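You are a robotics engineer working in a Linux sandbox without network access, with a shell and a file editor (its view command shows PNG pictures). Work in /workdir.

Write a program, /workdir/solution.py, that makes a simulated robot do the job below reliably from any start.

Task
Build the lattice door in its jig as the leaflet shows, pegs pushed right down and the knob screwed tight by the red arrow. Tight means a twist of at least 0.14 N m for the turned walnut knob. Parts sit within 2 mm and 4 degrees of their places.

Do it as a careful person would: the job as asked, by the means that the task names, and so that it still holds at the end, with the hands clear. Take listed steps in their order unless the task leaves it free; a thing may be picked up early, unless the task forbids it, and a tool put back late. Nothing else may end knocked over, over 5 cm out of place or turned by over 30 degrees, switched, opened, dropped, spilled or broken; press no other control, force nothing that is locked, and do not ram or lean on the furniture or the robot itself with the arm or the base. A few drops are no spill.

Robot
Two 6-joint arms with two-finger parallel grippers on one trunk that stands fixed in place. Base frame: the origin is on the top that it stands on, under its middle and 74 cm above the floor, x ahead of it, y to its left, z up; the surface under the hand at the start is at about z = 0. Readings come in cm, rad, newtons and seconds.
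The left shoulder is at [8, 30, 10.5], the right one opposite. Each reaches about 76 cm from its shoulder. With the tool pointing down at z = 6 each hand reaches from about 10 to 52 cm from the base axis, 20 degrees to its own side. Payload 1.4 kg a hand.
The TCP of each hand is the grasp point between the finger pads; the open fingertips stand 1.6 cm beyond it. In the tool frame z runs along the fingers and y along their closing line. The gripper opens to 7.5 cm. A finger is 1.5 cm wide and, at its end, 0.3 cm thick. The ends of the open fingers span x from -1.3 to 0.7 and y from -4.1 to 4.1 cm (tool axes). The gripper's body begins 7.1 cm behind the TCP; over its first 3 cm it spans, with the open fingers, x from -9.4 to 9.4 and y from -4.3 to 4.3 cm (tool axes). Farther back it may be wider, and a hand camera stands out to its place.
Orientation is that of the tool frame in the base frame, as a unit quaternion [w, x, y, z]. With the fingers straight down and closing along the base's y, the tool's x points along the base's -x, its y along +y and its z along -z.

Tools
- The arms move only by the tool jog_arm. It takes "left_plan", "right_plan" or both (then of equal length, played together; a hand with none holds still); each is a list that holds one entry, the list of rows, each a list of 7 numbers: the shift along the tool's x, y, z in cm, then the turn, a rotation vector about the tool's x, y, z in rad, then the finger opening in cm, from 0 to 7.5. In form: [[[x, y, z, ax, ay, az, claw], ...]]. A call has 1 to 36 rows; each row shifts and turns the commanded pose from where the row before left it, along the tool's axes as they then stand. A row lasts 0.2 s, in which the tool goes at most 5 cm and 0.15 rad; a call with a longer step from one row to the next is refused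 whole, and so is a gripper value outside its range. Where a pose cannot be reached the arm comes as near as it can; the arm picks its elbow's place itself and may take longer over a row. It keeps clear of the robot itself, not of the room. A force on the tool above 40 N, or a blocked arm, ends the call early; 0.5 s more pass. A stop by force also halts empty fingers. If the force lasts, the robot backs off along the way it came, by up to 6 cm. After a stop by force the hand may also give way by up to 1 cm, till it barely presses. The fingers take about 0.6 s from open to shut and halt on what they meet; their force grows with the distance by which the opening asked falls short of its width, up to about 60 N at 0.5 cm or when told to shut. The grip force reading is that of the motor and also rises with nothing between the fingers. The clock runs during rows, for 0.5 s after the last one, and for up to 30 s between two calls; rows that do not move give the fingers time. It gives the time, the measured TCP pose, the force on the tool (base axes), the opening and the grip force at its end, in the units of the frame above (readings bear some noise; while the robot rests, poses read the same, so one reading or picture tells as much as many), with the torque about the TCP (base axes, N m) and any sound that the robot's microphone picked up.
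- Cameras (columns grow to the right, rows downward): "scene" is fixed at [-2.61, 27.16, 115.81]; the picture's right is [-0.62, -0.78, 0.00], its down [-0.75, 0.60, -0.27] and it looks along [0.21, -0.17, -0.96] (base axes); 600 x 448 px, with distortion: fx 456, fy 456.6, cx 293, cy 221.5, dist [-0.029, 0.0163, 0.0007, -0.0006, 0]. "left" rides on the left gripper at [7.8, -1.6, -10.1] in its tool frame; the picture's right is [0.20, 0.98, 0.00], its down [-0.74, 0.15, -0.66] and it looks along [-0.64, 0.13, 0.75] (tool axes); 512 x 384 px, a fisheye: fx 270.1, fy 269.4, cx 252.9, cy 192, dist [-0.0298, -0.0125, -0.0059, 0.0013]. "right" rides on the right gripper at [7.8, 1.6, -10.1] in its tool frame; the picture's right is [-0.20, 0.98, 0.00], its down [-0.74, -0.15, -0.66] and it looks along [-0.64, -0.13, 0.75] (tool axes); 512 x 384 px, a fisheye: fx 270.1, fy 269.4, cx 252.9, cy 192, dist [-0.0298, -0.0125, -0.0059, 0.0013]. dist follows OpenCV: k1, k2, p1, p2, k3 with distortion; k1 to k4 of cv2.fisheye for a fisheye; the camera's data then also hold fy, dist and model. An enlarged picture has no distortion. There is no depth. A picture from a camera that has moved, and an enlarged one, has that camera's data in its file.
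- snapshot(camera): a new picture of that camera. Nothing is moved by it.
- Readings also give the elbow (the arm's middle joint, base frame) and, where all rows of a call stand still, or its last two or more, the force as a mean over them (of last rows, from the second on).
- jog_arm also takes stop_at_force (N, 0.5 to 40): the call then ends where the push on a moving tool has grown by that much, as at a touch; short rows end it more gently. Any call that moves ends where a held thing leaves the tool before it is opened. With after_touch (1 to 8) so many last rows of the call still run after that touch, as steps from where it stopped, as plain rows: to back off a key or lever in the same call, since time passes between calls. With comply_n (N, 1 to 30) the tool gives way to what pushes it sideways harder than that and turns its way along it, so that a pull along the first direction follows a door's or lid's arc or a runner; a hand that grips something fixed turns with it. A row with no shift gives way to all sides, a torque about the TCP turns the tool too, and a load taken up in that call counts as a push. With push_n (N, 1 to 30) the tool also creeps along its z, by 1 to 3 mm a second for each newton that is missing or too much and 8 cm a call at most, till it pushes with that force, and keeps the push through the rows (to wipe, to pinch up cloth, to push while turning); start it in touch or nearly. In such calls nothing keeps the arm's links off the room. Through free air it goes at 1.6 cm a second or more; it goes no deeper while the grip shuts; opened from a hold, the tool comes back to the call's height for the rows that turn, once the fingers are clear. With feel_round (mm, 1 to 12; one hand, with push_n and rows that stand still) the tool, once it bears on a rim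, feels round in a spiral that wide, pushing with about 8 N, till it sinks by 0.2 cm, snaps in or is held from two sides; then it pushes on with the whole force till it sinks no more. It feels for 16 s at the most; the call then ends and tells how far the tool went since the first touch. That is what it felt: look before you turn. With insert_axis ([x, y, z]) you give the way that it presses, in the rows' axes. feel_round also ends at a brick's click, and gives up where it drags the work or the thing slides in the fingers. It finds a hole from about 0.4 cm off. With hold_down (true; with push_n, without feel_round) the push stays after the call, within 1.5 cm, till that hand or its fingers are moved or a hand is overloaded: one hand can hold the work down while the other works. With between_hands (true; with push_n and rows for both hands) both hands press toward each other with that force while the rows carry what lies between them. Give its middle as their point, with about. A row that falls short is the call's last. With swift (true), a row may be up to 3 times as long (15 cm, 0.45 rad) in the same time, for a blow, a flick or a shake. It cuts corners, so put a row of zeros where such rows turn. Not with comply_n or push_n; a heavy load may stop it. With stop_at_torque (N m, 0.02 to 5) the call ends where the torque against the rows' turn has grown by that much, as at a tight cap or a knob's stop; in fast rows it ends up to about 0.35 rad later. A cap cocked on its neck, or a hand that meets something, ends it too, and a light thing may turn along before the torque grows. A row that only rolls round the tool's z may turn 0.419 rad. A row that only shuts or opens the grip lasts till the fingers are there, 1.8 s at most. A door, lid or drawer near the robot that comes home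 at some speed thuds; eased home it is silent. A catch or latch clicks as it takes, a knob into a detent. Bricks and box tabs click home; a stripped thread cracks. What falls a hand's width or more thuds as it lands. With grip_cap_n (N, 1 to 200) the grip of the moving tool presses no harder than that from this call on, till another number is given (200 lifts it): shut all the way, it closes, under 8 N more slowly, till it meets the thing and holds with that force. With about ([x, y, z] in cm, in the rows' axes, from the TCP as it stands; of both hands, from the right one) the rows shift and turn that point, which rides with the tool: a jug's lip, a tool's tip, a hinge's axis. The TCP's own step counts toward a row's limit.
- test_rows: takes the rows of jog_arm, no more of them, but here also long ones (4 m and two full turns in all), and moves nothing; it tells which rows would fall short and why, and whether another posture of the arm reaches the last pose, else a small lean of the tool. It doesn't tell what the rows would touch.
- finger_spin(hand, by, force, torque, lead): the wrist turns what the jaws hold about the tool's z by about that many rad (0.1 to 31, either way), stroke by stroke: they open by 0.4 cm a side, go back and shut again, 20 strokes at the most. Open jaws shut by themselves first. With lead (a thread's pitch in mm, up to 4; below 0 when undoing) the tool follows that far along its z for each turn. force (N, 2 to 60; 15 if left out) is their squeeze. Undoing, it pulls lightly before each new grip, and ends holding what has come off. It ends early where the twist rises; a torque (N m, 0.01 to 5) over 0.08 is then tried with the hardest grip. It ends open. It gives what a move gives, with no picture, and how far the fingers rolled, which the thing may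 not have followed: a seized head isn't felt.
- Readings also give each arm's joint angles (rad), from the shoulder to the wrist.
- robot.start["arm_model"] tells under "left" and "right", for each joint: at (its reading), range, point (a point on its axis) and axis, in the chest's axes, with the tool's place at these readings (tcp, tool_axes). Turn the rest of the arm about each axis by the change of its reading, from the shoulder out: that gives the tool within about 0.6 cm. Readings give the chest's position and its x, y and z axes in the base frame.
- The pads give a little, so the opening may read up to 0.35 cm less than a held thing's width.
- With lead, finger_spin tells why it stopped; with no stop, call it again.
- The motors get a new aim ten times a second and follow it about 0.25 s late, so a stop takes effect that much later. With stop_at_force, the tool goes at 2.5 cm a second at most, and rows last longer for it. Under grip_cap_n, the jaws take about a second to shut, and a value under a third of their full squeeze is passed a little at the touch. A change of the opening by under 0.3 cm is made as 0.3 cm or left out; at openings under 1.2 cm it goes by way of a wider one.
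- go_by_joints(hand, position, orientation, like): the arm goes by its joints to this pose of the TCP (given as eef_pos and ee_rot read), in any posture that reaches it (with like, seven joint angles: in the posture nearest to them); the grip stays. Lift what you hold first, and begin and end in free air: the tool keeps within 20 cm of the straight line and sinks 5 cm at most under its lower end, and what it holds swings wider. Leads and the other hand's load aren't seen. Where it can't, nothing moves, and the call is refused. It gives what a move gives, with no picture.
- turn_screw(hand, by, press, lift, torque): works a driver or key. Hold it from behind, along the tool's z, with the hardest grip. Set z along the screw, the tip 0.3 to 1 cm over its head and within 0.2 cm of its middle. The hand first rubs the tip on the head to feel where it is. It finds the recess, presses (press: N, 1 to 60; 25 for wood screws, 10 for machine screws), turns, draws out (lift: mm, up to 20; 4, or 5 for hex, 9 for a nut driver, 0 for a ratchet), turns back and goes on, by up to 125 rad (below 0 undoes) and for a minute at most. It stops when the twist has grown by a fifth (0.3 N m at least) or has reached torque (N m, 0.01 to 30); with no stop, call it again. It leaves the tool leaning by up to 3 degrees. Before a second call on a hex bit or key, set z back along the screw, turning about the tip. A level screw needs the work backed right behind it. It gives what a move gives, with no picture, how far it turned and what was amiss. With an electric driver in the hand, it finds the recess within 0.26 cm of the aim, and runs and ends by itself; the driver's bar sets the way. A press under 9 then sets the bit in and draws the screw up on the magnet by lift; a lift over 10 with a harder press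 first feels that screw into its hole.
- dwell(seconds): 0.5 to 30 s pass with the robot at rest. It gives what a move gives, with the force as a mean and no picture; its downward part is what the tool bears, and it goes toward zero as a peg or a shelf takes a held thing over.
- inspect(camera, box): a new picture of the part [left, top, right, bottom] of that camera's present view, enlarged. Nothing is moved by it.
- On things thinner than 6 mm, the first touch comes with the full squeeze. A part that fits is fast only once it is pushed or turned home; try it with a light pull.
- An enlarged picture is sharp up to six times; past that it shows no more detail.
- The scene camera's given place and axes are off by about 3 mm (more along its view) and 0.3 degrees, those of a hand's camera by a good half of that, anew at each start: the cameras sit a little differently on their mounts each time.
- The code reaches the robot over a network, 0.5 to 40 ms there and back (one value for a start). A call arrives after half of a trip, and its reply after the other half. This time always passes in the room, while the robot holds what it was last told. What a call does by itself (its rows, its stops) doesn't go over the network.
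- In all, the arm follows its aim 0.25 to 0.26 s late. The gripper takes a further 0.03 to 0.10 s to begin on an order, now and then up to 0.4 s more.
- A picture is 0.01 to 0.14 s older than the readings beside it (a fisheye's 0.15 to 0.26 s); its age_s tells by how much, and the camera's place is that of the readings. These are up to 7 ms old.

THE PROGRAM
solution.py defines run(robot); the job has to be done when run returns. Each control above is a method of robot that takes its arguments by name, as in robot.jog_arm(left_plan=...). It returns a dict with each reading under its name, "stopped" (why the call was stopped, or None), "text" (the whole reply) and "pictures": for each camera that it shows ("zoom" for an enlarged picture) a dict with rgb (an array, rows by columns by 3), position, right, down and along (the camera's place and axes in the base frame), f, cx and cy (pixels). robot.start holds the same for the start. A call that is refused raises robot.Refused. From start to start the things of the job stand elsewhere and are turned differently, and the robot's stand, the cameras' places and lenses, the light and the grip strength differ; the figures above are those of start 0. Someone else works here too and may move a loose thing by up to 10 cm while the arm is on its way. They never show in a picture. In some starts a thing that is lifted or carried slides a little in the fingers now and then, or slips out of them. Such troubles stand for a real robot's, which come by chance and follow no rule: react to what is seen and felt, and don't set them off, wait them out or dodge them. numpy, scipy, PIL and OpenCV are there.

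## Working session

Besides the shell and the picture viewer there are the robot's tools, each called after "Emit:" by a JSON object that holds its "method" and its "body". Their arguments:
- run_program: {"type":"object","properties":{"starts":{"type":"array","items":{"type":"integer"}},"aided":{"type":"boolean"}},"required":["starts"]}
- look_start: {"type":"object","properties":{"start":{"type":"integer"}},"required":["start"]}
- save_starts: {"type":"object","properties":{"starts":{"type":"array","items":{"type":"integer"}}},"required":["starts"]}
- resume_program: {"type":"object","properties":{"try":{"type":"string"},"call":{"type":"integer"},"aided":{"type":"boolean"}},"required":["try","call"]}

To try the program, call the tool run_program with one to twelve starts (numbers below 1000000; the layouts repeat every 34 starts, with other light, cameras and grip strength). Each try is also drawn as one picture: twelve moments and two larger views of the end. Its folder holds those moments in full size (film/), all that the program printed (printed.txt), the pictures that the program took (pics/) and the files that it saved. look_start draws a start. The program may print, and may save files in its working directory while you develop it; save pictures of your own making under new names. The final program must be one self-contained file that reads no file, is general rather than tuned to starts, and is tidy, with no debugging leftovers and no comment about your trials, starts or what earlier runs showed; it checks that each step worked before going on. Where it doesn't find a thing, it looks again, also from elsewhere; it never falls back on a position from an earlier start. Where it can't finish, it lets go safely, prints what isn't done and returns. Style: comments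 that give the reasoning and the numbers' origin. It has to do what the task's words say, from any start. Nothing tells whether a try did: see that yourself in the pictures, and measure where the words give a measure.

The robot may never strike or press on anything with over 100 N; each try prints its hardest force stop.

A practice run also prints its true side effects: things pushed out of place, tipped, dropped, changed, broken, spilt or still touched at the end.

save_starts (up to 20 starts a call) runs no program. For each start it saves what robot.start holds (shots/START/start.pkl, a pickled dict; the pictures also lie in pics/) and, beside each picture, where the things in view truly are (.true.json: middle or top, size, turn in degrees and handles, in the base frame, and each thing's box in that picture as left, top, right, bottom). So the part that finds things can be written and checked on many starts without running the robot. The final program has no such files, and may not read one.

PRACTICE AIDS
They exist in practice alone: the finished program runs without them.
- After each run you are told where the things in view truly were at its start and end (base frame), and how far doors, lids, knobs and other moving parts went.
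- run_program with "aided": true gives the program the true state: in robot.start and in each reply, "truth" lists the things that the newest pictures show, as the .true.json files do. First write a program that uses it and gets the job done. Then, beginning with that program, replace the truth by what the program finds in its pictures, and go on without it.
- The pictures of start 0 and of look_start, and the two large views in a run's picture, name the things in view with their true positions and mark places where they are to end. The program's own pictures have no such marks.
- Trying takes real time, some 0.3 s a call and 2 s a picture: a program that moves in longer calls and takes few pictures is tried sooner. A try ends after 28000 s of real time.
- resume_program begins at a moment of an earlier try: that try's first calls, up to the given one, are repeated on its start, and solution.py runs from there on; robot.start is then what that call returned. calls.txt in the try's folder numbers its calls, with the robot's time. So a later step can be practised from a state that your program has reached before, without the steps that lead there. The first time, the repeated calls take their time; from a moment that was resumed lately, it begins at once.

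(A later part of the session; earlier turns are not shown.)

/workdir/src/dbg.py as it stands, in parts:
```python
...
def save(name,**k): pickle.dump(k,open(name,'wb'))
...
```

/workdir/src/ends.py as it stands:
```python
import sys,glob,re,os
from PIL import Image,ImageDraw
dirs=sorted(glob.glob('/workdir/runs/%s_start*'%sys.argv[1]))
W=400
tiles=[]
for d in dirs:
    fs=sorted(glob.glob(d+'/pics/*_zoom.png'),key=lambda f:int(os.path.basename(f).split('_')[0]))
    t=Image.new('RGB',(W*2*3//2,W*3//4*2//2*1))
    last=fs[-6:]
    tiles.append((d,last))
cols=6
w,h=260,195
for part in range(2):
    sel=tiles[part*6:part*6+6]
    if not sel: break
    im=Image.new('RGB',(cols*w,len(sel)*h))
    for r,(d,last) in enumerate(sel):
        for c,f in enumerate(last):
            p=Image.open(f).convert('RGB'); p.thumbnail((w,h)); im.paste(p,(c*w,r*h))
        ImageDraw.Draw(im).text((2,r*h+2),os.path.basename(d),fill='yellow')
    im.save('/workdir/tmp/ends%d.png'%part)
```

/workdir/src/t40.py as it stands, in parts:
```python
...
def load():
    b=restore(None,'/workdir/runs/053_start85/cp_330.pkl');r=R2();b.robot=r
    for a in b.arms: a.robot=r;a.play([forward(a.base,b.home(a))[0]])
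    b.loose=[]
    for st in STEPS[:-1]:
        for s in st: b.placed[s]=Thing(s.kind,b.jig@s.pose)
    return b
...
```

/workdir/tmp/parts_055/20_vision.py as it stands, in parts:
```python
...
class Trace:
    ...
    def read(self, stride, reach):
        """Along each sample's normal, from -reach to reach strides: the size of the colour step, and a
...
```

Emit:
{"method": "run_program", "body": {"starts": [72,74,79,80,83,87,88,89,90,91,92,93]}}

```text
start 72: the program ran to its end; ended at 2086 s after 4105 calls; force stops 0; side effects: none; picture: runs/055_start72/film.png
truly, at the start (base frame, cm): studded cherry stile middle [32.7, 42.1, 1.2], turned 2.0 degrees; cherry door rail middle [32.5, 53.3, 0.8], turned -180.0 degrees; plain cherry stile middle [34.4, 47.3, 0.8], turned -2.0 degrees; cherry door rail middle [27.4, 67.2, 0.8], turned 9.0 degrees; long lattice bar middle [17.4, 4.1, 0.6], turned -90.0 degrees; long lattice bar middle [61.0, -23.2, 0.6], turned 59.0 degrees; short lattice bar middle [47.5, -30.0, 0.6], turned 54.0 degrees; short lattice bar middle [49.6, 19.8, 0.6], turned -87.0 degrees; short lattice bar middle [10.6, -17.2, 0.6], turned 3.0 degrees; pointed walnut brace middle [35.8, -32.2, 0.6], turned 179.0 degrees; walnut peg middle [28.7, -11.9, 2.3], turned -104.0 degrees; pointed walnut brace middle [15.4, -30.4, 0.6], turned -121.0 degrees; walnut peg middle [36.6, -20.6, 2.3], turned -90.0 degrees; pointed walnut brace middle [47.1, -5.8, 1.2], turned -7.0 degrees; walnut peg middle [40.0, -16.1, 2.3], turned -180.0 degrees; pointed walnut brace middle [37.9, -26.4, 0.6], turned 3.0 degrees
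truly, at the end (base frame, cm): studded cherry stile middle [25.5, 22.0, 2.4], turned -90.0 degrees; cherry door rail middle [34.1, 33.0, 2.0], turned 180.0 degrees; plain cherry stile middle [42.6, 21.9, 2.0], turned 90.0 degrees; cherry door rail middle [34.0, 10.9, 2.0], turned 0.0 degrees; long lattice bar middle [31.5, 22.0, 2.2], turned -90.0 degrees; long lattice bar middle [36.5, 22.0, 2.2], turned 90.0 degrees; short lattice bar middle [34.0, 17.0, 2.2], turned 180.0 degrees; short lattice bar middle [34.1, 22.0, 2.2], turned 0.0 degrees; short lattice bar middle [34.1, 27.0, 2.2], turned 180.0 degrees; pointed walnut brace middle [29.1, 29.5, 2.2], turned 45.0 degrees; walnut peg middle [25.4, 11.0, 2.6], turned 168.0 degrees; pointed walnut brace middle [39.1, 29.5, 2.2], turned -44.0 degrees; pointed walnut brace middle [39.0, 14.5, 2.2], turned -135.0 degrees; walnut peg middle [42.6, 10.9, 2.6], turned 56.0 degrees; pointed walnut brace middle [29.0, 14.5, 2.2], turned 135.0 degrees; walnut peg middle [42.6, 33.0, 2.6], turned 56.0 degrees
Setback at 494 s: the rail is not where it was.
The knob is down and took a twist of 0.23 N m.
The door is built.

start 74: the program ran to its end; ended at 2068 s after 3027 calls; force stops 0; side effects: none; picture: runs/055_start74/film.png
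truly, at the start (base frame, cm): studded cherry stile middle [39.8, 21.6, 1.2], turned 4.0 degrees; cherry door rail middle [32.5, 33.3, 0.8], turned -180.0 degrees; plain cherry stile middle [32.6, 28.7, 0.8], turned -2.0 degrees; cherry door rail middle [41.8, 47.5, 0.8], turned -149.0 degrees; long lattice bar middle [17.7, -14.0, 0.6], turned -88.0 degrees; long lattice bar middle [33.5, -20.5, 1.5], turned 0.0 degrees; short lattice bar middle [53.9, -37.7, 0.6], turned 58.0 degrees; short lattice bar middle [33.5, -26.5, 1.5], turned 0.0 degrees; short lattice bar middle [33.5, -29.5, 1.5], turned 0.0 degrees; pointed walnut brace middle [45.6, -41.9, 0.2], turned 79.0 degrees; pointed walnut brace middle [28.7, -51.7, 0.6], turned 31.0 degrees; walnut peg middle [35.8, -41.5, 2.3], turned -90.0 degrees; pointed walnut brace middle [49.8, -14.8, 0.6], turned 147.0 degrees; walnut peg middle [32.9, -46.3, 1.4], turned -63.0 degrees; pointed walnut brace middle [21.4, -39.3, 0.2], turned -90.0 degrees; walnut peg middle [37.8, -47.4, 1.4], turned 88.0 degrees
truly, at the end (base frame, cm): studded cherry stile middle [25.5, 2.0, 2.4], turned -90.0 degrees; cherry door rail middle [34.0, -9.1, 2.0], turned 0.0 degrees; plain cherry stile middle [42.6, 2.1, 2.0], turned 90.0 degrees; cherry door rail middle [34.1, 13.1, 2.0], turned -180.0 degrees; long lattice bar middle [31.5, 2.0, 2.2], turned -90.0 degrees; long lattice bar middle [36.5, 2.0, 2.2], turned 90.0 degrees; short lattice bar middle [34.1, 2.0, 2.2], turned -180.0 degrees; short lattice bar middle [34.1, 7.0, 2.2], turned 0.0 degrees; short lattice bar middle [34.1, -3.0, 2.2], turned 0.0 degrees; pointed walnut brace middle [39.1, -5.5, 2.2], turned 45.0 degrees; walnut peg middle [25.4, -9.1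, 2.6], turned -79.0 degrees; pointed walnut brace middle [29.1, -5.5, 2.2], turned 135.0 degrees; walnut peg middle [42.6, 13.1, 2.6], turned 11.0 degrees; pointed walnut brace middle [29.1, 9.5, 2.2], turned -135.0 degrees; walnut peg middle [25.5, 13.0, 2.6], turned 79.0 degrees; pointed walnut brace middle [39.1, 9.5, 2.2], turned -45.0 degrees
Setback at 345 s: the left arm was stopped: stopped in row 7 (left hand): the held thing left the tool; the commanded pose is now the measured one.
Setback at 1460 s: the fingers met something beside the brace.
Setback at 1483 s: the fingers met something beside the brace.
Setback at 1503 s: the fingers met something beside the brace.
The knob is down and took a twist of 0.25 N m.
The door is built.

start 79: the program ran to its end; ended at 2096 s after 3494 calls; force stops 0; side effects: none; picture: runs/055_start79/film.png
truly, at the start (base frame, cm): studded cherry stile middle [26.1, 41.1, 1.2], turned -173.0 degrees; cherry door rail middle [35.9, 53.2, 0.8], turned 177.0 degrees; plain cherry stile middle [34.9, 48.0, 0.8], turned 3.0 degrees; cherry door rail middle [25.7, 61.0, 0.8], turned -176.0 degrees; long lattice bar middle [62.2, -19.0, 0.6], turned -120.0 degrees; long lattice bar middle [12.7, -3.6, 0.6], turned 106.0 degrees; short lattice bar middle [34.9, 3.7, 1.5], turned 20.0 degrees; short lattice bar middle [33.5, -6.5, 1.5], turned 0.0 degrees; short lattice bar middle [33.5, -9.5, 1.5], turned 0.0 degrees; pointed walnut brace middle [57.2, -0.3, 0.6], turned -165.0 degrees; walnut peg middle [28.2, -26.6, 1.4], turned -171.0 degrees; pointed walnut brace middle [21.5, -26.9, 0.6], turned -16.0 degrees; walnut peg middle [36.3, -32.3, 1.4], turned -48.0 degrees; pointed walnut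 brace middle [62.7, -5.2, 0.6], turned -29.0 degrees; walnut peg middle [39.1, -21.5, 2.3], turned -90.0 degrees; pointed walnut brace middle [48.9, -3.1, 0.6], turned -121.0 degrees
truly, at the end (base frame, cm): studded cherry stile middle [25.5, 22.0, 2.4], turned -90.0 degrees; cherry door rail middle [34.1, 33.1, 2.0], turned 180.0 degrees; plain cherry stile middle [42.6, 21.9, 2.0], turned 90.0 degrees; cherry door rail middle [34.0, 10.9, 2.0], turned 0.0 degrees; long lattice bar middle [36.5, 22.0, 2.2], turned -90.0 degrees; long lattice bar middle [31.5, 22.0, 2.2], turned 90.0 degrees; short lattice bar middle [34.0, 22.0, 2.2], turned 0.0 degrees; short lattice bar middle [34.0, 17.0, 2.2], turned 0.0 degrees; short lattice bar middle [34.0, 27.0, 2.2], turned 0.0 degrees; pointed walnut brace middle [39.1, 14.5, 2.2], turned 45.0 degrees; walnut peg middle [25.4, 11.0, 2.6], turned -11.0 degrees; pointed walnut brace middle [29.0, 14.5, 2.2], turned 135.0 degrees; pointed walnut brace middle [39.0, 29.4, 2.2], turned -46.0 degrees; walnut peg middle [42.6, 10.9, 2.6], turned 101.0 degrees; pointed walnut brace middle [29.1, 29.5, 2.2], turned 45.0 degrees; walnut peg middle [42.6, 33.0, 2.6], turned -79.0 degrees
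Setback at 481 s: the left arm was stopped: stopped in row 6 (left hand): the held thing left the tool; the commanded pose is now the measured one.
Setback at 1311 s: the short bar does not go in.
The knob is down and took a twist of 0.22 N m.
The door is built.

start 80: the program ran to its end; ended at 1767 s after 2470 calls; force stops 0; side effects: none; picture: runs/055_start80/film.png
truly, at the start (base frame, cm): studded cherry stile middle [34.5, 1.4, 1.2], turned 6.0 degrees; cherry door rail middle [35.8, 13.5, 0.8], turned -174.0 degrees; plain cherry stile middle [28.7, 8.1, 0.8], turned -1.0 degrees; cherry door rail middle [32.7, 22.7, 0.8], turned 156.0 degrees; long lattice bar middle [33.5, -37.5, 1.5], turned 0.0 degrees; long lattice bar middle [6.0, -52.6, 0.6], turned -139.0 degrees; short lattice bar middle [33.5, -43.5, 1.5], turned 0.0 degrees; short lattice bar middle [55.5, -53.8, 0.6], turned -60.0 degrees; short lattice bar middle [33.5, -49.5, 1.5], turned 0.0 degrees; pointed walnut brace middle [24.1, -34.0, 0.6], turned 171.0 degrees; walnut peg middle [28.2, -69.6, 1.4], turned -59.0 degrees; pointed walnut brace middle [36.8, -34.0, 0.6], turned -5.0 degrees; walnut peg middle [37.5, -65.0, 1.4], turned 2.0 degrees; pointed walnut brace middle [53.8, -65.3, 0.6], turned -131.0 degrees; walnut peg middle [39.1, -61.5, 2.3], turned -90.0 degrees; pointed walnut brace middle [31.3, -46.6, 1.5], turned -178.0 degrees
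truly, at the end (base frame, cm): studded cherry stile middle [25.5, -17.9, 2.4], turned -90.0 degrees; cherry door rail middle [34.0, -29.0, 2.0], turned 0.0 degrees; plain cherry stile middle [42.6, -18.1, 2.0], turned 90.0 degrees; cherry door rail middle [34.1, -6.9, 2.0], turned 180.0 degrees; long lattice bar middle [31.5, -18.0, 2.2], turned 90.0 degrees; long lattice bar middle [36.5, -18.0, 2.2], turned 90.0 degrees; short lattice bar middle [34.0, -18.0, 2.2], turned 0.0 degrees; short lattice bar middle [34.0, -13.0, 2.2], turned 0.0 degrees; short lattice bar middle [34.0, -23.0, 2.2], turned 0.0 degrees; pointed walnut brace middle [29.0, -10.5, 2.2], turned -135.0 degrees; walnut peg middle [42.6, -29.1, 2.6], turned -101.0 degrees; pointed walnut brace middle [39.1, -25.5, 2.2], turned 44.0 degrees; walnut peg middle [42.6, -7.0, 2.6], turned 78.0 degrees; pointed walnut brace middle [39.1, -10.5, 2.2], turned 135.0 degrees; walnut peg middle [25.5, -6.9, 2.6], turned -101.0 degrees; pointed walnut brace middle [29.0, -25.5, 2.2], turned 135.0 degrees
The knob is down and took a twist of 0.24 N m.
The door is built.

start 83: the program ran to its end; ended at 2193 s after 4037 calls; force stops 0; side effects: none; picture: runs/055_start83/film.png
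truly, at the start (base frame, cm): studded cherry stile middle [28.3, 41.7, 1.2], turned -1.0 degrees; cherry door rail middle [38.0, 52.8, 0.8], turned -179.0 degrees; plain cherry stile middle [23.8, 47.0, 0.8], turned -4.0 degrees; cherry door rail middle [41.5, 66.2, 0.8], turned -159.0 degrees; long lattice bar middle [53.1, -4.3, 0.6], turned 75.0 degrees; long lattice bar middle [33.5, -0.5, 1.5], turned 0.0 degrees; short lattice bar middle [33.0, -14.5, 1.5], turned -114.0 degrees; short lattice bar middle [37.7, 5.0, 1.2], turned 11.0 degrees; short lattice bar middle [48.1, -29.0, 1.1], turned -63.0 degrees; pointed walnut brace middle [11.7, 14.5, 0.6], turned 149.0 degrees; walnut peg middle [14.2, -28.4, 1.4], turned -65.0 degrees; pointed walnut brace middle [16.7, -17.5, 0.6], turned -162.0 degrees; walnut peg middle [40.1, -25.0, 1.4], turned 69.0 degrees; pointed walnut brace middle [45.6, -10.6, 0.8], turned -49.0 degrees; walnut peg middle [39.1, -21.5, 2.3], turned -90.0 degrees; pointed walnut brace middle [36.9, -32.8, 0.6], turned 124.0 degrees
truly, at the end (base frame, cm): studded cherry stile middle [25.5, 22.0, 2.4], turned -90.0 degrees; cherry door rail middle [34.0, 10.9, 2.0], turned 0.0 degrees; plain cherry stile middle [42.6, 21.9, 2.0], turned 90.0 degrees; cherry door rail middle [34.1, 33.1, 2.0], turned 180.0 degrees; long lattice bar middle [36.6, 22.0, 2.2], turned 90.0 degrees; long lattice bar middle [31.6, 22.0, 2.2], turned -90.0 degrees; short lattice bar middle [34.0, 22.0, 2.2], turned 0.0 degrees; short lattice bar middle [34.1, 27.0, 2.2], turned 180.0 degrees; short lattice bar middle [34.1, 17.0, 2.2], turned 180.0 degrees; pointed walnut brace middle [29.1, 14.5, 2.2], turned 134.0 degrees; walnut peg middle [42.6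, 33.0, 2.6], turned -34.0 degrees; pointed walnut brace middle [39.1, 14.5, 2.2], turned 45.0 degrees; walnut peg middle [25.5, 11.0, 2.6], turned -147.0 degrees; pointed walnut brace middle [39.0, 29.4, 2.2], turned 135.0 degrees; walnut peg middle [25.5, 33.1, 2.6], turned 56.0 degrees; pointed walnut brace middle [29.1, 29.6, 2.2], turned 45.0 degrees
Setback at 1294 s: the short bar is not where it was.
Setback at 1544 s: there is no free way for the left arm.
Setback at 1853 s: the fingers met something beside the knob.
The knob is down and took a twist of 0.23 N m.
The door is built.

start 87: the program ran to its end; ended at 1847 s after 2534 calls; force stops 0; side effects: none; picture: runs/055_start87/film.png
truly, at the start (base frame, cm): studded cherry stile middle [35.1, 0.8, 1.2], turned 3.0 degrees; cherry door rail middle [25.9, 13.6, 0.8], turned -177.0 degrees; plain cherry stile middle [34.4, 6.8, 0.8], turned 4.0 degrees; cherry door rail middle [46.6, 22.6, 0.8], turned 34.0 degrees; long lattice bar middle [14.6, -10.2, 0.6], turned 114.0 degrees; long lattice bar middle [22.6, -67.0, 1.2], turned -94.0 degrees; short lattice bar middle [43.0, -36.4, 1.5], turned -12.0 degrees; short lattice bar middle [62.0, -45.3, 0.6], turned -12.0 degrees; short lattice bar middle [12.2, -44.8, 0.6], turned 87.0 degrees; pointed walnut brace middle [36.5, -42.6, 1.5], turned 7.0 degrees; walnut peg middle [38.3, -63.7, 1.4], turned 83.0 degrees; pointed walnut brace middle [35.1, -68.9, 0.6], turned -129.0 degrees; walnut peg middle [35.8, -61.5, 2.3], turned -90.0 degrees; walnut peg middle [44.0, -71.4, 1.4], turned 180.0 degrees; pointed walnut brace middle [32.8, -47.5, 1.5], turned 153.0 degrees; walnut peg middle [50.9, -56.8, 1.4], turned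 -86.0 degrees
truly, at the end (base frame, cm): studded cherry stile middle [25.5, -18.0, 2.4], turned -90.0 degrees; cherry door rail middle [34.0, -29.1, 2.0], turned 0.0 degrees; plain cherry stile middle [42.6, -18.1, 2.0], turned 90.0 degrees; cherry door rail middle [34.1, -7.0, 2.0], turned -180.0 degrees; long lattice bar middle [31.5, -18.0, 2.2], turned 90.0 degrees; long lattice bar middle [36.5, -18.1, 2.2], turned 90.0 degrees; short lattice bar middle [34.0, -23.1, 2.2], turned 0.0 degrees; short lattice bar middle [34.0, -13.1, 2.2], turned 0.0 degrees; short lattice bar middle [34.0, -18.1, 2.2], turned 180.0 degrees; pointed walnut brace middle [29.1, -10.5, 2.2], turned 45.0 degrees; pointed walnut brace middle [39.0, -25.5, 2.2], turned -135.0 degrees; walnut peg middle [25.4, -29.1, 2.6], turned -146.0 degrees; pointed walnut brace middle [39.0, -10.6, 2.2], turned -46.0 degrees; walnut peg middle [42.6, -7.0, 2.6], turned -11.0 degrees; pointed walnut brace middle [29.1, -25.5, 2.2], turned 135.0 degrees; walnut peg middle [42.6, -29.1, 2.6], turned 169.0 degrees
The knob is down and took a twist of 0.23 N m.
The door is built.

start 88: the program ran to its end; ended at 1951 s after 2929 calls; force stops 0; side effects: none; picture: runs/055_start88/film.png
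truly, at the start (base frame, cm): studded cherry stile middle [38.4, 20.9, 1.2], turned -177.0 degrees; cherry door rail middle [33.7, 35.4, 0.8], turned 177.0 degrees; plain cherry stile middle [33.8, 27.9, 0.8], turned -2.0 degrees; cherry door rail middle [33.9, 45.8, 0.8], turned -7.0 degrees; long lattice bar middle [33.5, -17.5, 1.5], turned 0.0 degrees; long lattice bar middle [39.8, -26.5, 1.5], turned 1.0 degrees; short lattice bar middle [33.5, -23.5, 1.5], turned 0.0 degrees; short lattice bar middle [11.0, -44.7, 0.6], turned 54.0 degrees; short lattice bar middle [33.5, -29.5, 1.5], turned 0.0 degrees; pointed walnut brace middle [47.0, -31.9, 1.1], turned 13.0 degrees; walnut peg middle [26.0, -32.4, 2.3], turned -69.0 degrees; pointed walnut brace middle [12.4, -12.5, 0.6], turned 145.0 degrees; walnut peg middle [32.2, -35.8, 2.3], turned -172.0 degrees; pointed walnut brace middle [50.3, -42.6, 0.6], turned 92.0 degrees; walnut peg middle [28.3, -44.1, 1.4], turned 97.0 degrees; pointed walnut brace middle [20.0, -24.6, 1.1], turned 166.0 degrees
truly, at the end (base frame, cm): studded cherry stile middle [25.5, 2.0, 2.4], turned -90.0 degrees; cherry door rail middle [34.1, 13.1, 2.0], turned 180.0 degrees; plain cherry stile middle [42.6, 1.9, 2.0], turned 90.0 degrees; cherry door rail middle [34.0, -9.1, 2.0], turned 0.0 degrees; long lattice bar middle [31.5, 2.0, 2.2], turned 90.0 degrees; long lattice bar middle [36.5, 2.0, 2.2], turned 90.0 degrees; short lattice bar middle [34.0, 2.0, 2.2], turned 0.0 degrees; short lattice bar middle [34.0, 7.0, 2.2], turned 180.0 degrees; short lattice bar middle [34.0, -3.0, 2.2], turned 0.0 degrees; pointed walnut brace middle [39.0, 9.5, 2.2], turned 134.0 degrees; walnut peg middle [25.5, 13.1, 2.6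], turned 56.0 degrees; pointed walnut brace middle [29.0, -5.5, 2.2], turned 135.0 degrees; walnut peg middle [25.4, -9.1, 2.6], turned -101.0 degrees; pointed walnut brace middle [39.0, -5.5, 2.2], turned -136.0 degrees; walnut peg middle [42.6, 13.0, 2.6], turned -11.0 degrees; pointed walnut brace middle [29.1, 9.5, 2.2], turned -134.0 degrees
Setback at 1470 s: the right hand cannot reach its goal.
The knob is down and took a twist of 0.24 N m.
The door is built.

start 89: the program ran to its end; ended at 2036 s after 3535 calls; force stops 0; side effects: none; picture: runs/055_start89/film.png
truly, at the start (base frame, cm): studded cherry stile middle [31.6, 32.1, 1.2], turned -5.0 degrees; cherry door rail middle [22.6, 43.6, 0.8], turned -176.0 degrees; plain cherry stile middle [34.5, 37.5, 0.8], turned 0.0 degrees; cherry door rail middle [50.6, 45.6, 0.8], turned -14.0 degrees; long lattice bar middle [33.5, -7.5, 1.5], turned 0.0 degrees; long lattice bar middle [33.5, -10.5, 1.5], turned 0.0 degrees; short lattice bar middle [59.3, -23.4, 0.6], turned 142.0 degrees; short lattice bar middle [14.3, -19.7, 0.6], turned -31.0 degrees; short lattice bar middle [12.8, -2.4, 0.6], turned -129.0 degrees; pointed walnut brace middle [19.1, 8.8, 1.2], turned -143.0 degrees; walnut peg middle [33.7, -34.2, 1.4], turned -125.0 degrees; pointed walnut brace middle [18.1, -37.9, 0.6], turned 171.0 degrees; walnut peg middle [33.8, -29.0, 2.3], turned 177.0 degrees; pointed walnut brace middle [26.0, -38.8, 0.6], turned -144.0 degrees; walnut peg middle [40.7, -40.5, 1.4], turned 171.0 degrees; pointed walnut brace middle [39.4, -4.1, 0.6], turned -169.0 degrees
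truly, at the end (base frame, cm): studded cherry stile middle [25.5, 12.1, 2.4], turned -90.0 degrees; cherry door rail middle [34.0, 1.0, 2.0], turned 0.0 degrees; plain cherry stile middle [42.6, 11.9, 2.0], turned 90.0 degrees; cherry door rail middle [34.1, 23.1, 2.0], turned 180.0 degrees; long lattice bar middle [31.5, 12.0, 2.2], turned -90.0 degrees; long lattice bar middle [36.5, 12.0, 2.2], turned -90.0 degrees; short lattice bar middle [34.0, 17.0, 2.2], turned 0.0 degrees; short lattice bar middle [34.0, 7.0, 2.2], turned 180.0 degrees; short lattice bar middle [34.0, 12.0, 2.2], turned 0.0 degrees; pointed walnut brace middle [29.0, 4.5, 2.2], turned -45.0 degrees; walnut peg middle [42.6, 0.9, 2.6], turned -79.0 degrees; pointed walnut brace middle [39.0, 4.5, 2.2], turned 44.0 degrees; walnut peg middle [42.6, 23.0, 2.6], turned -34.0 degrees; pointed walnut brace middle [29.0, 19.6, 2.2], turned 45.0 degrees; walnut peg middle [25.5, 23.1, 2.6], turned -11.0 degrees; pointed walnut brace middle [39.0, 19.4, 2.2], turned -45.0 degrees
Setback at 489 s: the left arm was stopped: stopped in row 5 (left hand): the held thing left the tool; the commanded pose is now the measured one.
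Setback at 1172 s: there is no free way for the left arm.
Setback at 1286 s: the short bar is not where it was.
The knob is down and took a twist of 0.25 N m.
The door is built.

start 90: the program ran to its end; ended at 2345 s after 3958 calls; force stops 0; side effects: none; picture: runs/055_start90/film.png
truly, at the start (base frame, cm): studded cherry stile middle [30.6, 42.6, 1.2], turned 3.0 degrees; cherry door rail middle [17.9, 67.7, 0.8], turned -20.0 degrees; plain cherry stile middle [22.8, 49.2, 0.8], turned -2.0 degrees; cherry door rail middle [44.6, 60.0, 0.8], turned -14.0 degrees; long lattice bar middle [41.9, 5.3, 0.3], turned 2.0 degrees; long lattice bar middle [33.5, -0.5, 1.5], turned 0.0 degrees; short lattice bar middle [33.5, -3.5, 1.5], turned 0.0 degrees; short lattice bar middle [62.7, -19.1, 0.6], turned -59.0 degrees; short lattice bar middle [52.1, -18.1, 0.6], turned 93.0 degrees; pointed walnut brace middle [29.3, -29.1, 0.6], turned -32.0 degrees; walnut peg middle [20.4, -19.4, 0.4], turned 90.0 degrees; pointed walnut brace middle [40.2, -30.5, 0.6], turned -160.0 degrees; walnut peg middle [44.0, -25.2, 1.4], turned -114.0 degrees; pointed walnut brace middle [57.5, -4.4, 0.6], turned -156.0 degrees; walnut peg middle [38.1, -13.9, 2.3], turned -160.0 degrees; pointed walnut brace middle [14.3, -1.1, 0.6], turned -4.0 degrees
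truly, at the end (base frame, cm): studded cherry stile middle [25.5, 22.0, 2.4], turned -90.0 degrees; cherry door rail middle [34.0, 10.9, 2.0], turned 0.0 degrees; plain cherry stile middle [42.6, 21.9, 2.0], turned 90.0 degrees; cherry door rail middle [34.1, 33.1, 2.0], turned 180.0 degrees; long lattice bar middle [36.5, 21.9, 2.2], turned -90.0 degrees; long lattice bar middle [31.5, 22.0, 2.2], turned -90.0 degrees; short lattice bar middle [34.0, 17.0, 2.2], turned 180.0 degrees; short lattice bar middle [34.0, 27.0, 2.2], turned 180.0 degrees; short lattice bar middle [34.0, 22.0, 2.2], turned 180.0 degrees; pointed walnut brace middle [29.1, 29.5, 2.2], turned -135.0 degrees; walnut peg middle [42.6, 10.9, 2.6], turned 124.0 degrees; pointed walnut brace middle [39.1, 14.5, 2.2], turned 45.0 degrees; walnut peg middle [25.4, 11.0, 2.6], turned 11.0 degrees; pointed walnut brace middle [39.0, 29.5, 2.2], turned -45.0 degrees; pointed walnut brace middle [29.0, 14.5, 2.2], turned -45.0 degrees; walnut peg middle [42.6, 33.0, 2.6], turned 79.0 degrees
Setback at 1291 s: the short bar is not where it was.
The knob is down and took a twist of 0.26 N m.
The door is built.

start 91: the program ran to its end; ended at 2017 s after 2988 calls; force stops 0; side effects: none; picture: runs/055_start91/film.png
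truly, at the start (base frame, cm): studded cherry stile middle [39.1, 41.1, 1.2], turned 5.0 degrees; cherry door rail middle [35.2, 55.2, 0.8], turned 180.0 degrees; plain cherry stile middle [28.0, 49.1, 0.8], turned 0.0 degrees; cherry door rail middle [28.8, 64.4, 0.8], turned -177.0 degrees; long lattice bar middle [33.5, 2.5, 1.5], turned 0.0 degrees; long lattice bar middle [33.5, -0.5, 1.5], turned 0.0 degrees; short lattice bar middle [33.5, -3.5, 1.5], turned 0.0 degrees; short lattice bar middle [49.8, 22.1, 0.6], turned 96.0 degrees; short lattice bar middle [13.1, -10.1, 0.6], turned 35.0 degrees; pointed walnut brace middle [33.5, -30.8, 0.6], turned -32.0 degrees; walnut peg middle [28.4, -27.0, 1.4], turned 89.0 degrees; pointed walnut brace middle [54.3, -25.2, 0.6], turned -103.0 degrees; walnut peg middle [46.0, -25.7, 1.4], turned -101.0 degrees; pointed walnut brace middle [35.4, -10.8, 1.5], turned -10.0 degrees; walnut peg middle [41.4, -17.0, 2.3], turned 59.0 degrees; pointed walnut brace middle [59.0, -15.5, 0.6], turned 140.0 degrees
truly, at the end (base frame, cm): studded cherry stile middle [25.5, 22.0, 2.4], turned -90.0 degrees; cherry door rail middle [34.1, 33.1, 2.0], turned 180.0 degrees; plain cherry stile middle [42.6, 21.9, 2.0], turned 90.0 degrees; cherry door rail middle [34.0, 10.9, 2.0], turned 0.0 degrees; long lattice bar middle [31.5, 22.0, 2.2], turned -90.0 degrees; long lattice bar middle [36.5, 22.0, 2.2], turned -90.0 degrees; short lattice bar middle [34.1, 27.0, 2.2], turned 0.0 degrees; short lattice bar middle [34.1, 17.0, 2.2], turned 0.0 degrees; short lattice bar middle [34.1, 22.0, 2.2], turned 180.0 degrees; pointed walnut brace middle [29.1, 29.5, 2.2], turned -135.0 degrees; walnut peg middle [25.4, 11.0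, 2.6], turned -124.0 degrees; pointed walnut brace middle [39.1, 14.5, 2.2], turned -136.0 degrees; pointed walnut brace middle [29.0, 14.5, 2.2], turned -46.0 degrees; walnut peg middle [42.6, 10.9, 2.6], turned -124.0 degrees; pointed walnut brace middle [39.0, 29.4, 2.2], turned -45.0 degrees; walnut peg middle [42.6, 33.0, 2.6], turned -146.0 degrees
Setback at 462 s: the rail is not where it was.
Setback at 1572 s: the fingers met something beside the knob.
Setback at 1710 s: no knob was to be had.
The knob is down and took a twist of 0.25 N m.
The door is built.

start 92: the program ran to its end; ended at 1822 s after 3057 calls; force stops 0; side effects: none; picture: runs/055_start92/film.png
truly, at the start (base frame, cm): studded cherry stile middle [33.8, 41.8, 1.2], turned -6.0 degrees; cherry door rail middle [32.5, 53.3, 0.8], turned -180.0 degrees; plain cherry stile middle [39.1, 48.0, 0.8], turned 2.0 degrees; cherry door rail middle [45.2, 66.1, 0.8], turned 58.0 degrees; long lattice bar middle [33.5, 2.5, 1.5], turned 0.0 degrees; long lattice bar middle [48.1, 11.3, 0.6], turned -86.0 degrees; short lattice bar middle [32.7, 5.2, 0.6], turned -6.0 degrees; short lattice bar middle [49.9, -17.3, 1.1], turned -5.0 degrees; short lattice bar middle [34.9, -32.0, 0.6], turned -161.0 degrees; pointed walnut brace middle [19.7, -22.0, 1.1], turned 176.0 degrees; walnut peg middle [33.1, -26.5, 1.4], turned -82.0 degrees; pointed walnut brace middle [51.8, 8.3, 0.6], turned -87.0 degrees; walnut peg middle [35.8, -21.5, 2.3], turned -90.0 degrees; pointed walnut brace middle [16.1, 9.1, 0.6], turned 60.0 degrees; walnut peg middle [39.1, -21.5, 2.3], turned -90.0 degrees; pointed walnut brace middle [14.1, -10.9, 0.6], turned -36.0 degrees
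truly, at the end (base frame, cm): studded cherry stile middle [25.5, 22.0, 2.4], turned -90.0 degrees; cherry door rail middle [34.0, 10.9, 2.0], turned 0.0 degrees; plain cherry stile middle [42.6, 21.9, 2.0], turned 90.0 degrees; cherry door rail middle [34.1, 33.1, 2.0], turned 180.0 degrees; long lattice bar middle [31.5, 22.0, 2.2], turned -90.0 degrees; long lattice bar middle [36.5, 22.0, 2.2], turned 90.0 degrees; short lattice bar middle [34.1, 27.0, 2.2], turned 180.0 degrees; short lattice bar middle [34.1, 17.0, 2.2], turned 180.0 degrees; short lattice bar middle [34.1, 22.0, 2.2], turned 0.0 degrees; pointed walnut brace middle [39.1, 29.4, 2.2], turned -45.0 degrees; walnut peg middle [42.6, 10.9, 2.6], turned 124.0 degrees; pointed walnut brace middle [39.1, 14.5, 2.2], turned -135.0 degrees; pointed walnut brace middle [29.1, 29.5, 2.2], turned -135.0 degrees; pointed walnut brace middle [29.1, 14.5, 2.2], turned -45.0 degrees; walnut peg middle [42.6, 33.0, 2.6], turned 124.0 degrees; turned walnut knob middle [25.3, 22.0, 4.2], turned -84.0 degrees
The knob is down and took a twist of 0.23 N m.
The door is built.

start 93: the program ran to its end; ended at 2023 s after 2983 calls; force stops 0; side effects: none; picture: runs/055_start93/film.png
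truly, at the start (base frame, cm): studded cherry stile middle [23.7, 23.4, 1.2], turned -173.0 degrees; cherry door rail middle [32.5, 39.5, 0.8], turned -7.0 degrees; plain cherry stile middle [31.8, 10.9, 0.8], turned -1.0 degrees; cherry door rail middle [37.4, 32.4, 0.8], turned 3.0 degrees; long lattice bar middle [28.9, -40.9, 1.5], turned 7.0 degrees; long lattice bar middle [55.0, -37.1, 0.6], turned -45.0 degrees; short lattice bar middle [43.9, -36.5, 1.5], turned 82.0 degrees; short lattice bar middle [33.5, -36.5, 1.5], turned 0.0 degrees; short lattice bar middle [32.9, -62.5, 0.6], turned 152.0 degrees; pointed walnut brace middle [17.7, -21.5, 0.6], turned -112.0 degrees; walnut peg middle [19.4, -51.2, 1.4], turned -81.0 degrees; pointed walnut brace middle [20.7, -35.7, 0.8], turned -24.0 degrees; walnut peg middle [35.8, -51.5, 2.3], turned -90.0 degrees; pointed walnut brace middle [12.4, -49.8, 0.6], turned -131.0 degrees; walnut peg middle [47.6, -55.5, 1.4], turned 131.0 degrees; walnut peg middle [45.2, -65.3, 1.4], turned -100.0 degrees
truly, at the end (base frame, cm): studded cherry stile middle [25.5, -8.0, 2.4], turned -90.0 degrees; cherry door rail middle [34.1, 3.0, 2.0], turned 180.0 degrees; plain cherry stile middle [42.6, -8.1, 2.0], turned 90.0 degrees; cherry door rail middle [34.0, -19.1, 2.0], turned 0.0 degrees; long lattice bar middle [31.5, -8.0, 2.2], turned 90.0 degrees; long lattice bar middle [36.5, -8.0, 2.2], turned 90.0 degrees; short lattice bar middle [34.0, -8.0, 2.2], turned -180.0 degrees; short lattice bar middle [34.0, -3.0, 2.2], turned -180.0 degrees; pointed walnut brace middle [39.0, -15.5, 2.2], turned -134.0 degrees; walnut peg middle [25.4, -19.1, 2.6], turned 11.0 degrees; pointed walnut brace middle [39.0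, -0.5, 2.2], turned -46.0 degrees; pointed walnut brace middle [29.1, -15.5, 2.2], turned -45.0 degrees; walnut peg middle [42.6, 3.0, 2.6], turned 56.0 degrees; pointed walnut brace middle [29.0, -0.5, 2.2], turned -135.0 degrees; walnut peg middle [42.6, -19.1, 2.6], turned 101.0 degrees; turned walnut knob middle [25.3, -8.0, 4.2], turned 7.0 degrees
Setback at 1626 s: the brace is not to be seen in the fingers.
The knob is down and took a twist of 0.24 N m.
The door is built.
```

```bash
cd /workdir; cmp solution.py tmp/final_055.py && cmp solution.py runs/055_start93/solution.py && echo "solution.py = the build that ran"; python3 src/ends.py 055; python3 - <<'EOF'
import glob,json,collections
c=collections.Counter()
for f in glob.glob('/workdir/shots/*/pics/*.true.json'):
    d=json.load(open(f))
    for t in (d if isinstance(d,list) else d.get('things',d.get('truth',[]))):
        if 'knob' in t.get('name',''): c[(round(t.get('middle',[0,0,0])[2],1),tuple(t.get('size',())))]+=1
print(c.most_common(8))
EOF
ls runs/055_start92 runs/055_start92/film | head -40
```

```text
solution.py = the build that ran
[]
runs/055_start92:
calls.txt
film
film.png
pics
printed.txt
solution.py

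runs/055_start92/film:
00_0s.png
01_56s.png
02_113s.png
03_184s.png
04_284s.png
05_438s.png
06_609s.png
07_795s.png
08_985s.png
09_1214s.png
10_1498s.png
11_1822s.png
```

View /workdir/runs/055_start93/film.png

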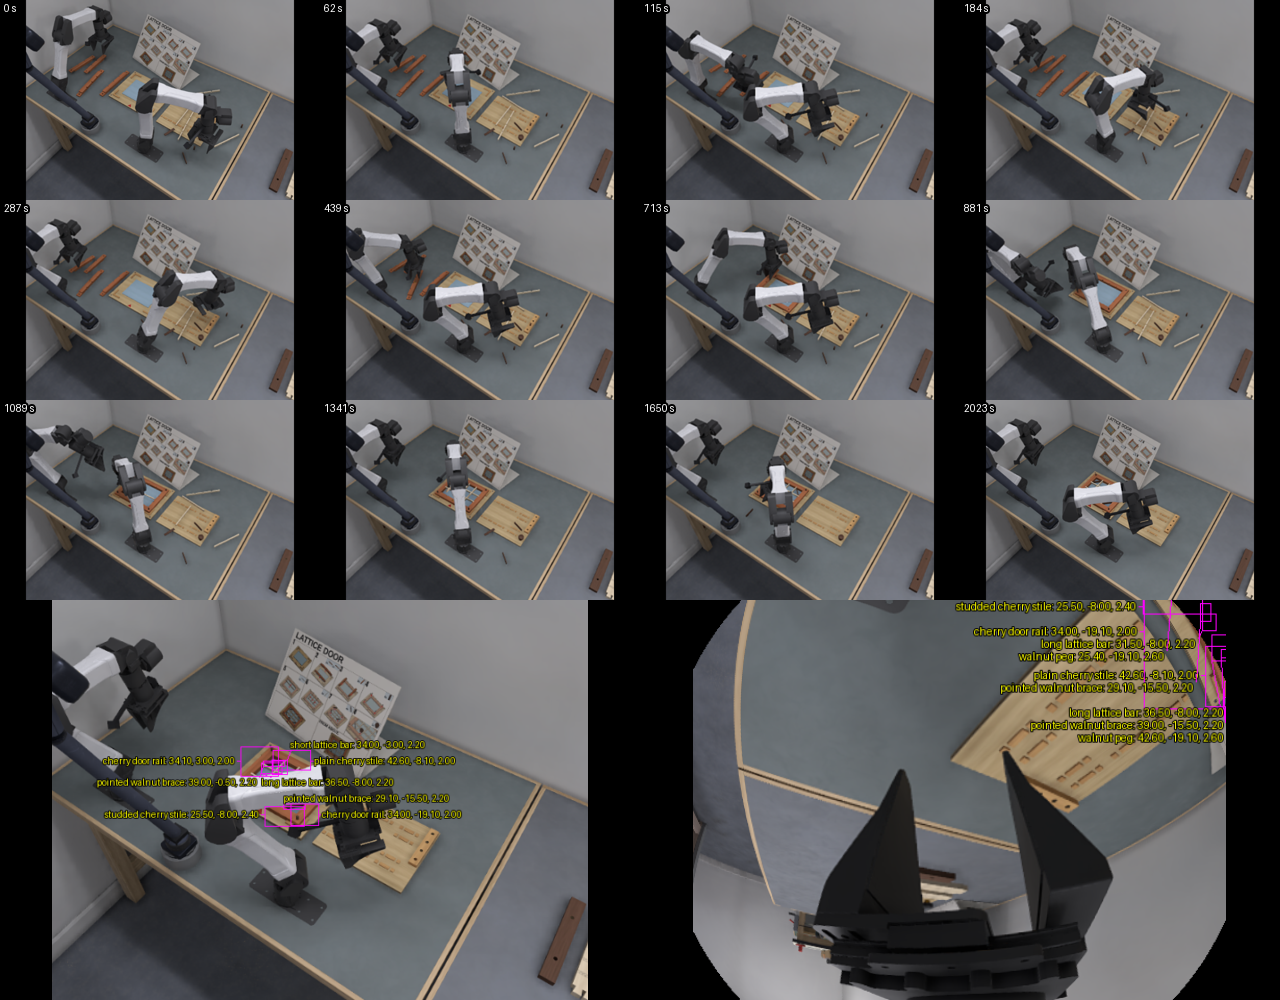

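View /workdir/tmp/ends0.png

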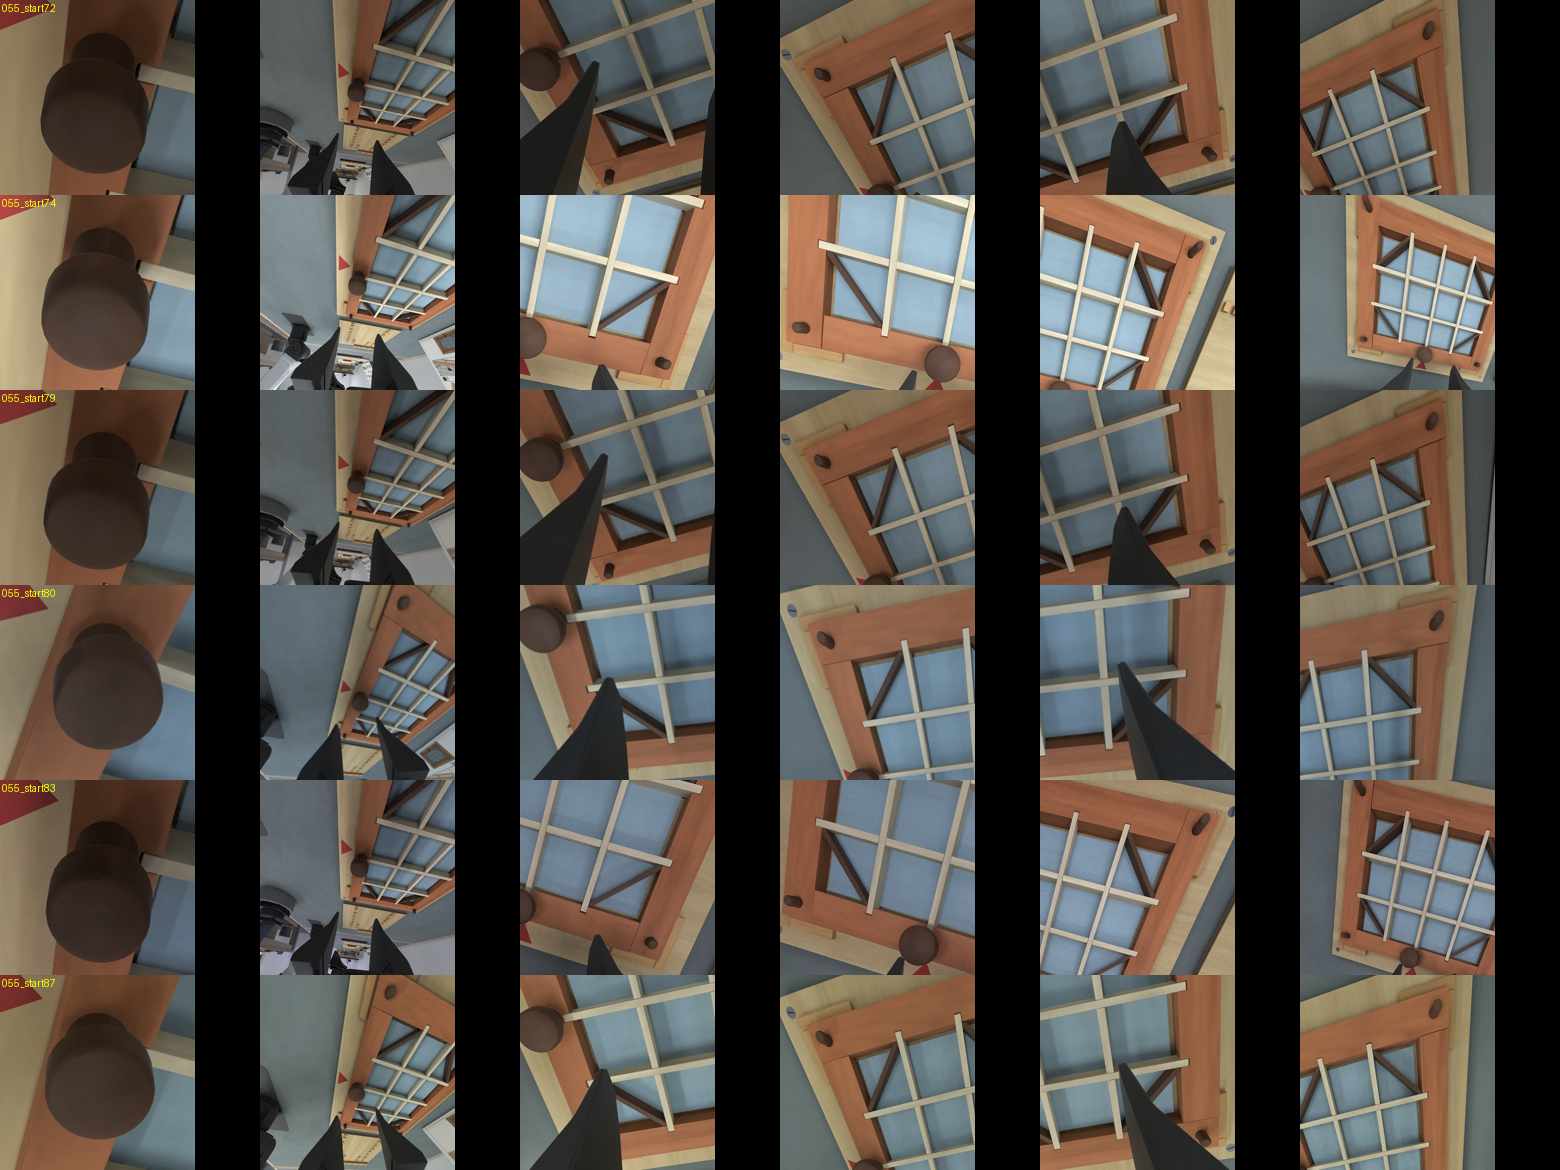

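View /workdir/tmp/ends1.png

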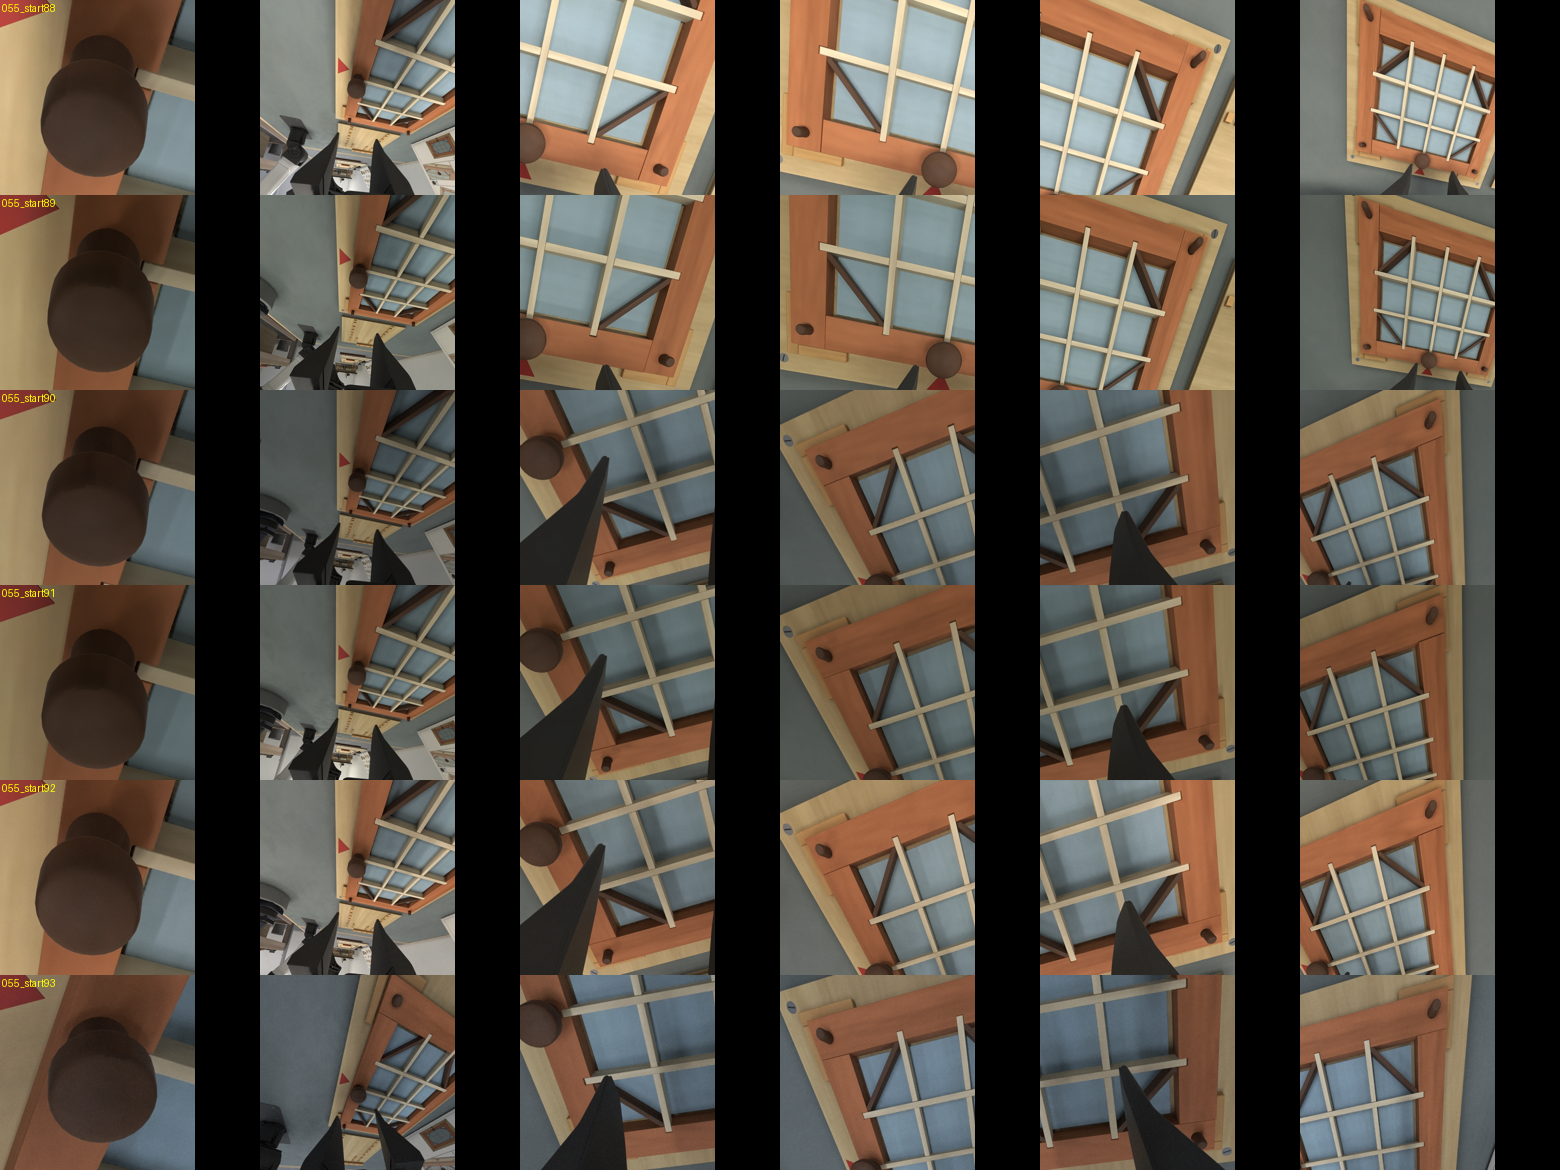

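```bash
cd /workdir; cat src/ends.py; grep -l knob shots/*/pics/*.true.json shots/*/*.true.json start0/pics/*.json 2>/dev/null | head -5; f=$(grep -l knob $(find shots -name '*.true.json') | head -1); echo $f; python3 - <<'EOF'
import glob,json,re
n=0
for f in glob.glob('/workdir/**/*.true.json',recursive=True):
    s=open(f).read()
    for m in re.finditer(r'\{[^{}]*knob[^{}]*\}',s):
        print(f[-45:],re.sub(r'\s+',' ',m.group(0))[:200]);n+=1
    if n>8:break
EOF
```

```text
import sys,glob,re,os
from PIL import Image,ImageDraw
dirs=sorted(glob.glob('/workdir/runs/%s_start*'%sys.argv[1]))
W=400
tiles=[]
for d in dirs:
    fs=sorted(glob.glob(d+'/pics/*_zoom.png'),key=lambda f:int(os.path.basename(f).split('_')[0]))
    t=Image.new('RGB',(W*2*3//2,W*3//4*2//2*1))
    last=fs[-6:]
    tiles.append((d,last))
cols=6
w,h=260,195
for part in range(2):
    sel=tiles[part*6:part*6+6]
    if not sel: break
    im=Image.new('RGB',(cols*w,len(sel)*h))
    for r,(d,last) in enumerate(sel):
        for c,f in enumerate(last):
            p=Image.open(f).convert('RGB'); p.thumbnail((w,h)); im.paste(p,(c*w,r*h))
        ImageDraw.Draw(im).text((2,r*h+2),os.path.basename(d),fill='yellow')
    im.save('/workdir/tmp/ends%d.png'%part)
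```

```bash
cd /workdir; find . -name '*.true.json' | wc -l; grep -rl "walnut knob" --include='*.json' --include='*.txt' --include='*.md' . 2>/dev/null | head; for f in $(grep -rl "walnut knob" --include='*.json' --include='*.txt' . 2>/dev/null | head -8); do echo "== $f"; tr -d '\n ' < $f | grep -o '.\{0,20\}walnutknob.\{0,170\}' | head -2; done; ls shots/0 shots/0/pics; ls runs/055_start92/pics | tail -14
```

```text
102
shots/0:
pics
start.pkl

shots/0/pics:
000_left.json
000_left.png
000_left.true.json
000_right.json
000_right.png
000_right.true.json
000_scene.json
000_scene.png
000_scene.true.json
947_zoom.json
947_zoom.png
982_zoom.json
982_zoom.png
984_zoom.json
984_zoom.png
990_zoom.json
990_zoom.png
997_zoom.json
997_zoom.png
998_zoom.json
998_zoom.png
999_zoom.json
999_zoom.png
```

```bash
cd /workdir; python3 - <<'EOF'
import glob,os
from PIL import Image,ImageDraw
out=Image.new('RGB',(1500,500))
for i,s in enumerate((92,93,74)):
    fs=sorted(glob.glob(f'/workdir/runs/055_start{s}/pics/*_zoom.png'),key=lambda f:int(os.path.basename(f).split('_')[0]))
    p=Image.open(fs[-6]).convert('RGB');print(fs[-6],p.size)
    p=p.resize((500,500),Image.LANCZOS).point(lambda v:min(255,int(255*(v/255)**0.6)))
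    out.paste(p,(500*i,0))
out.save('tmp/m.png')
EOF
```

```text
/workdir/runs/055_start92/pics/3112_zoom.png (512, 512)
/workdir/runs/055_start93/pics/3040_zoom.png (512, 512)
/workdir/runs/055_start74/pics/3085_zoom.png (512, 512)
```

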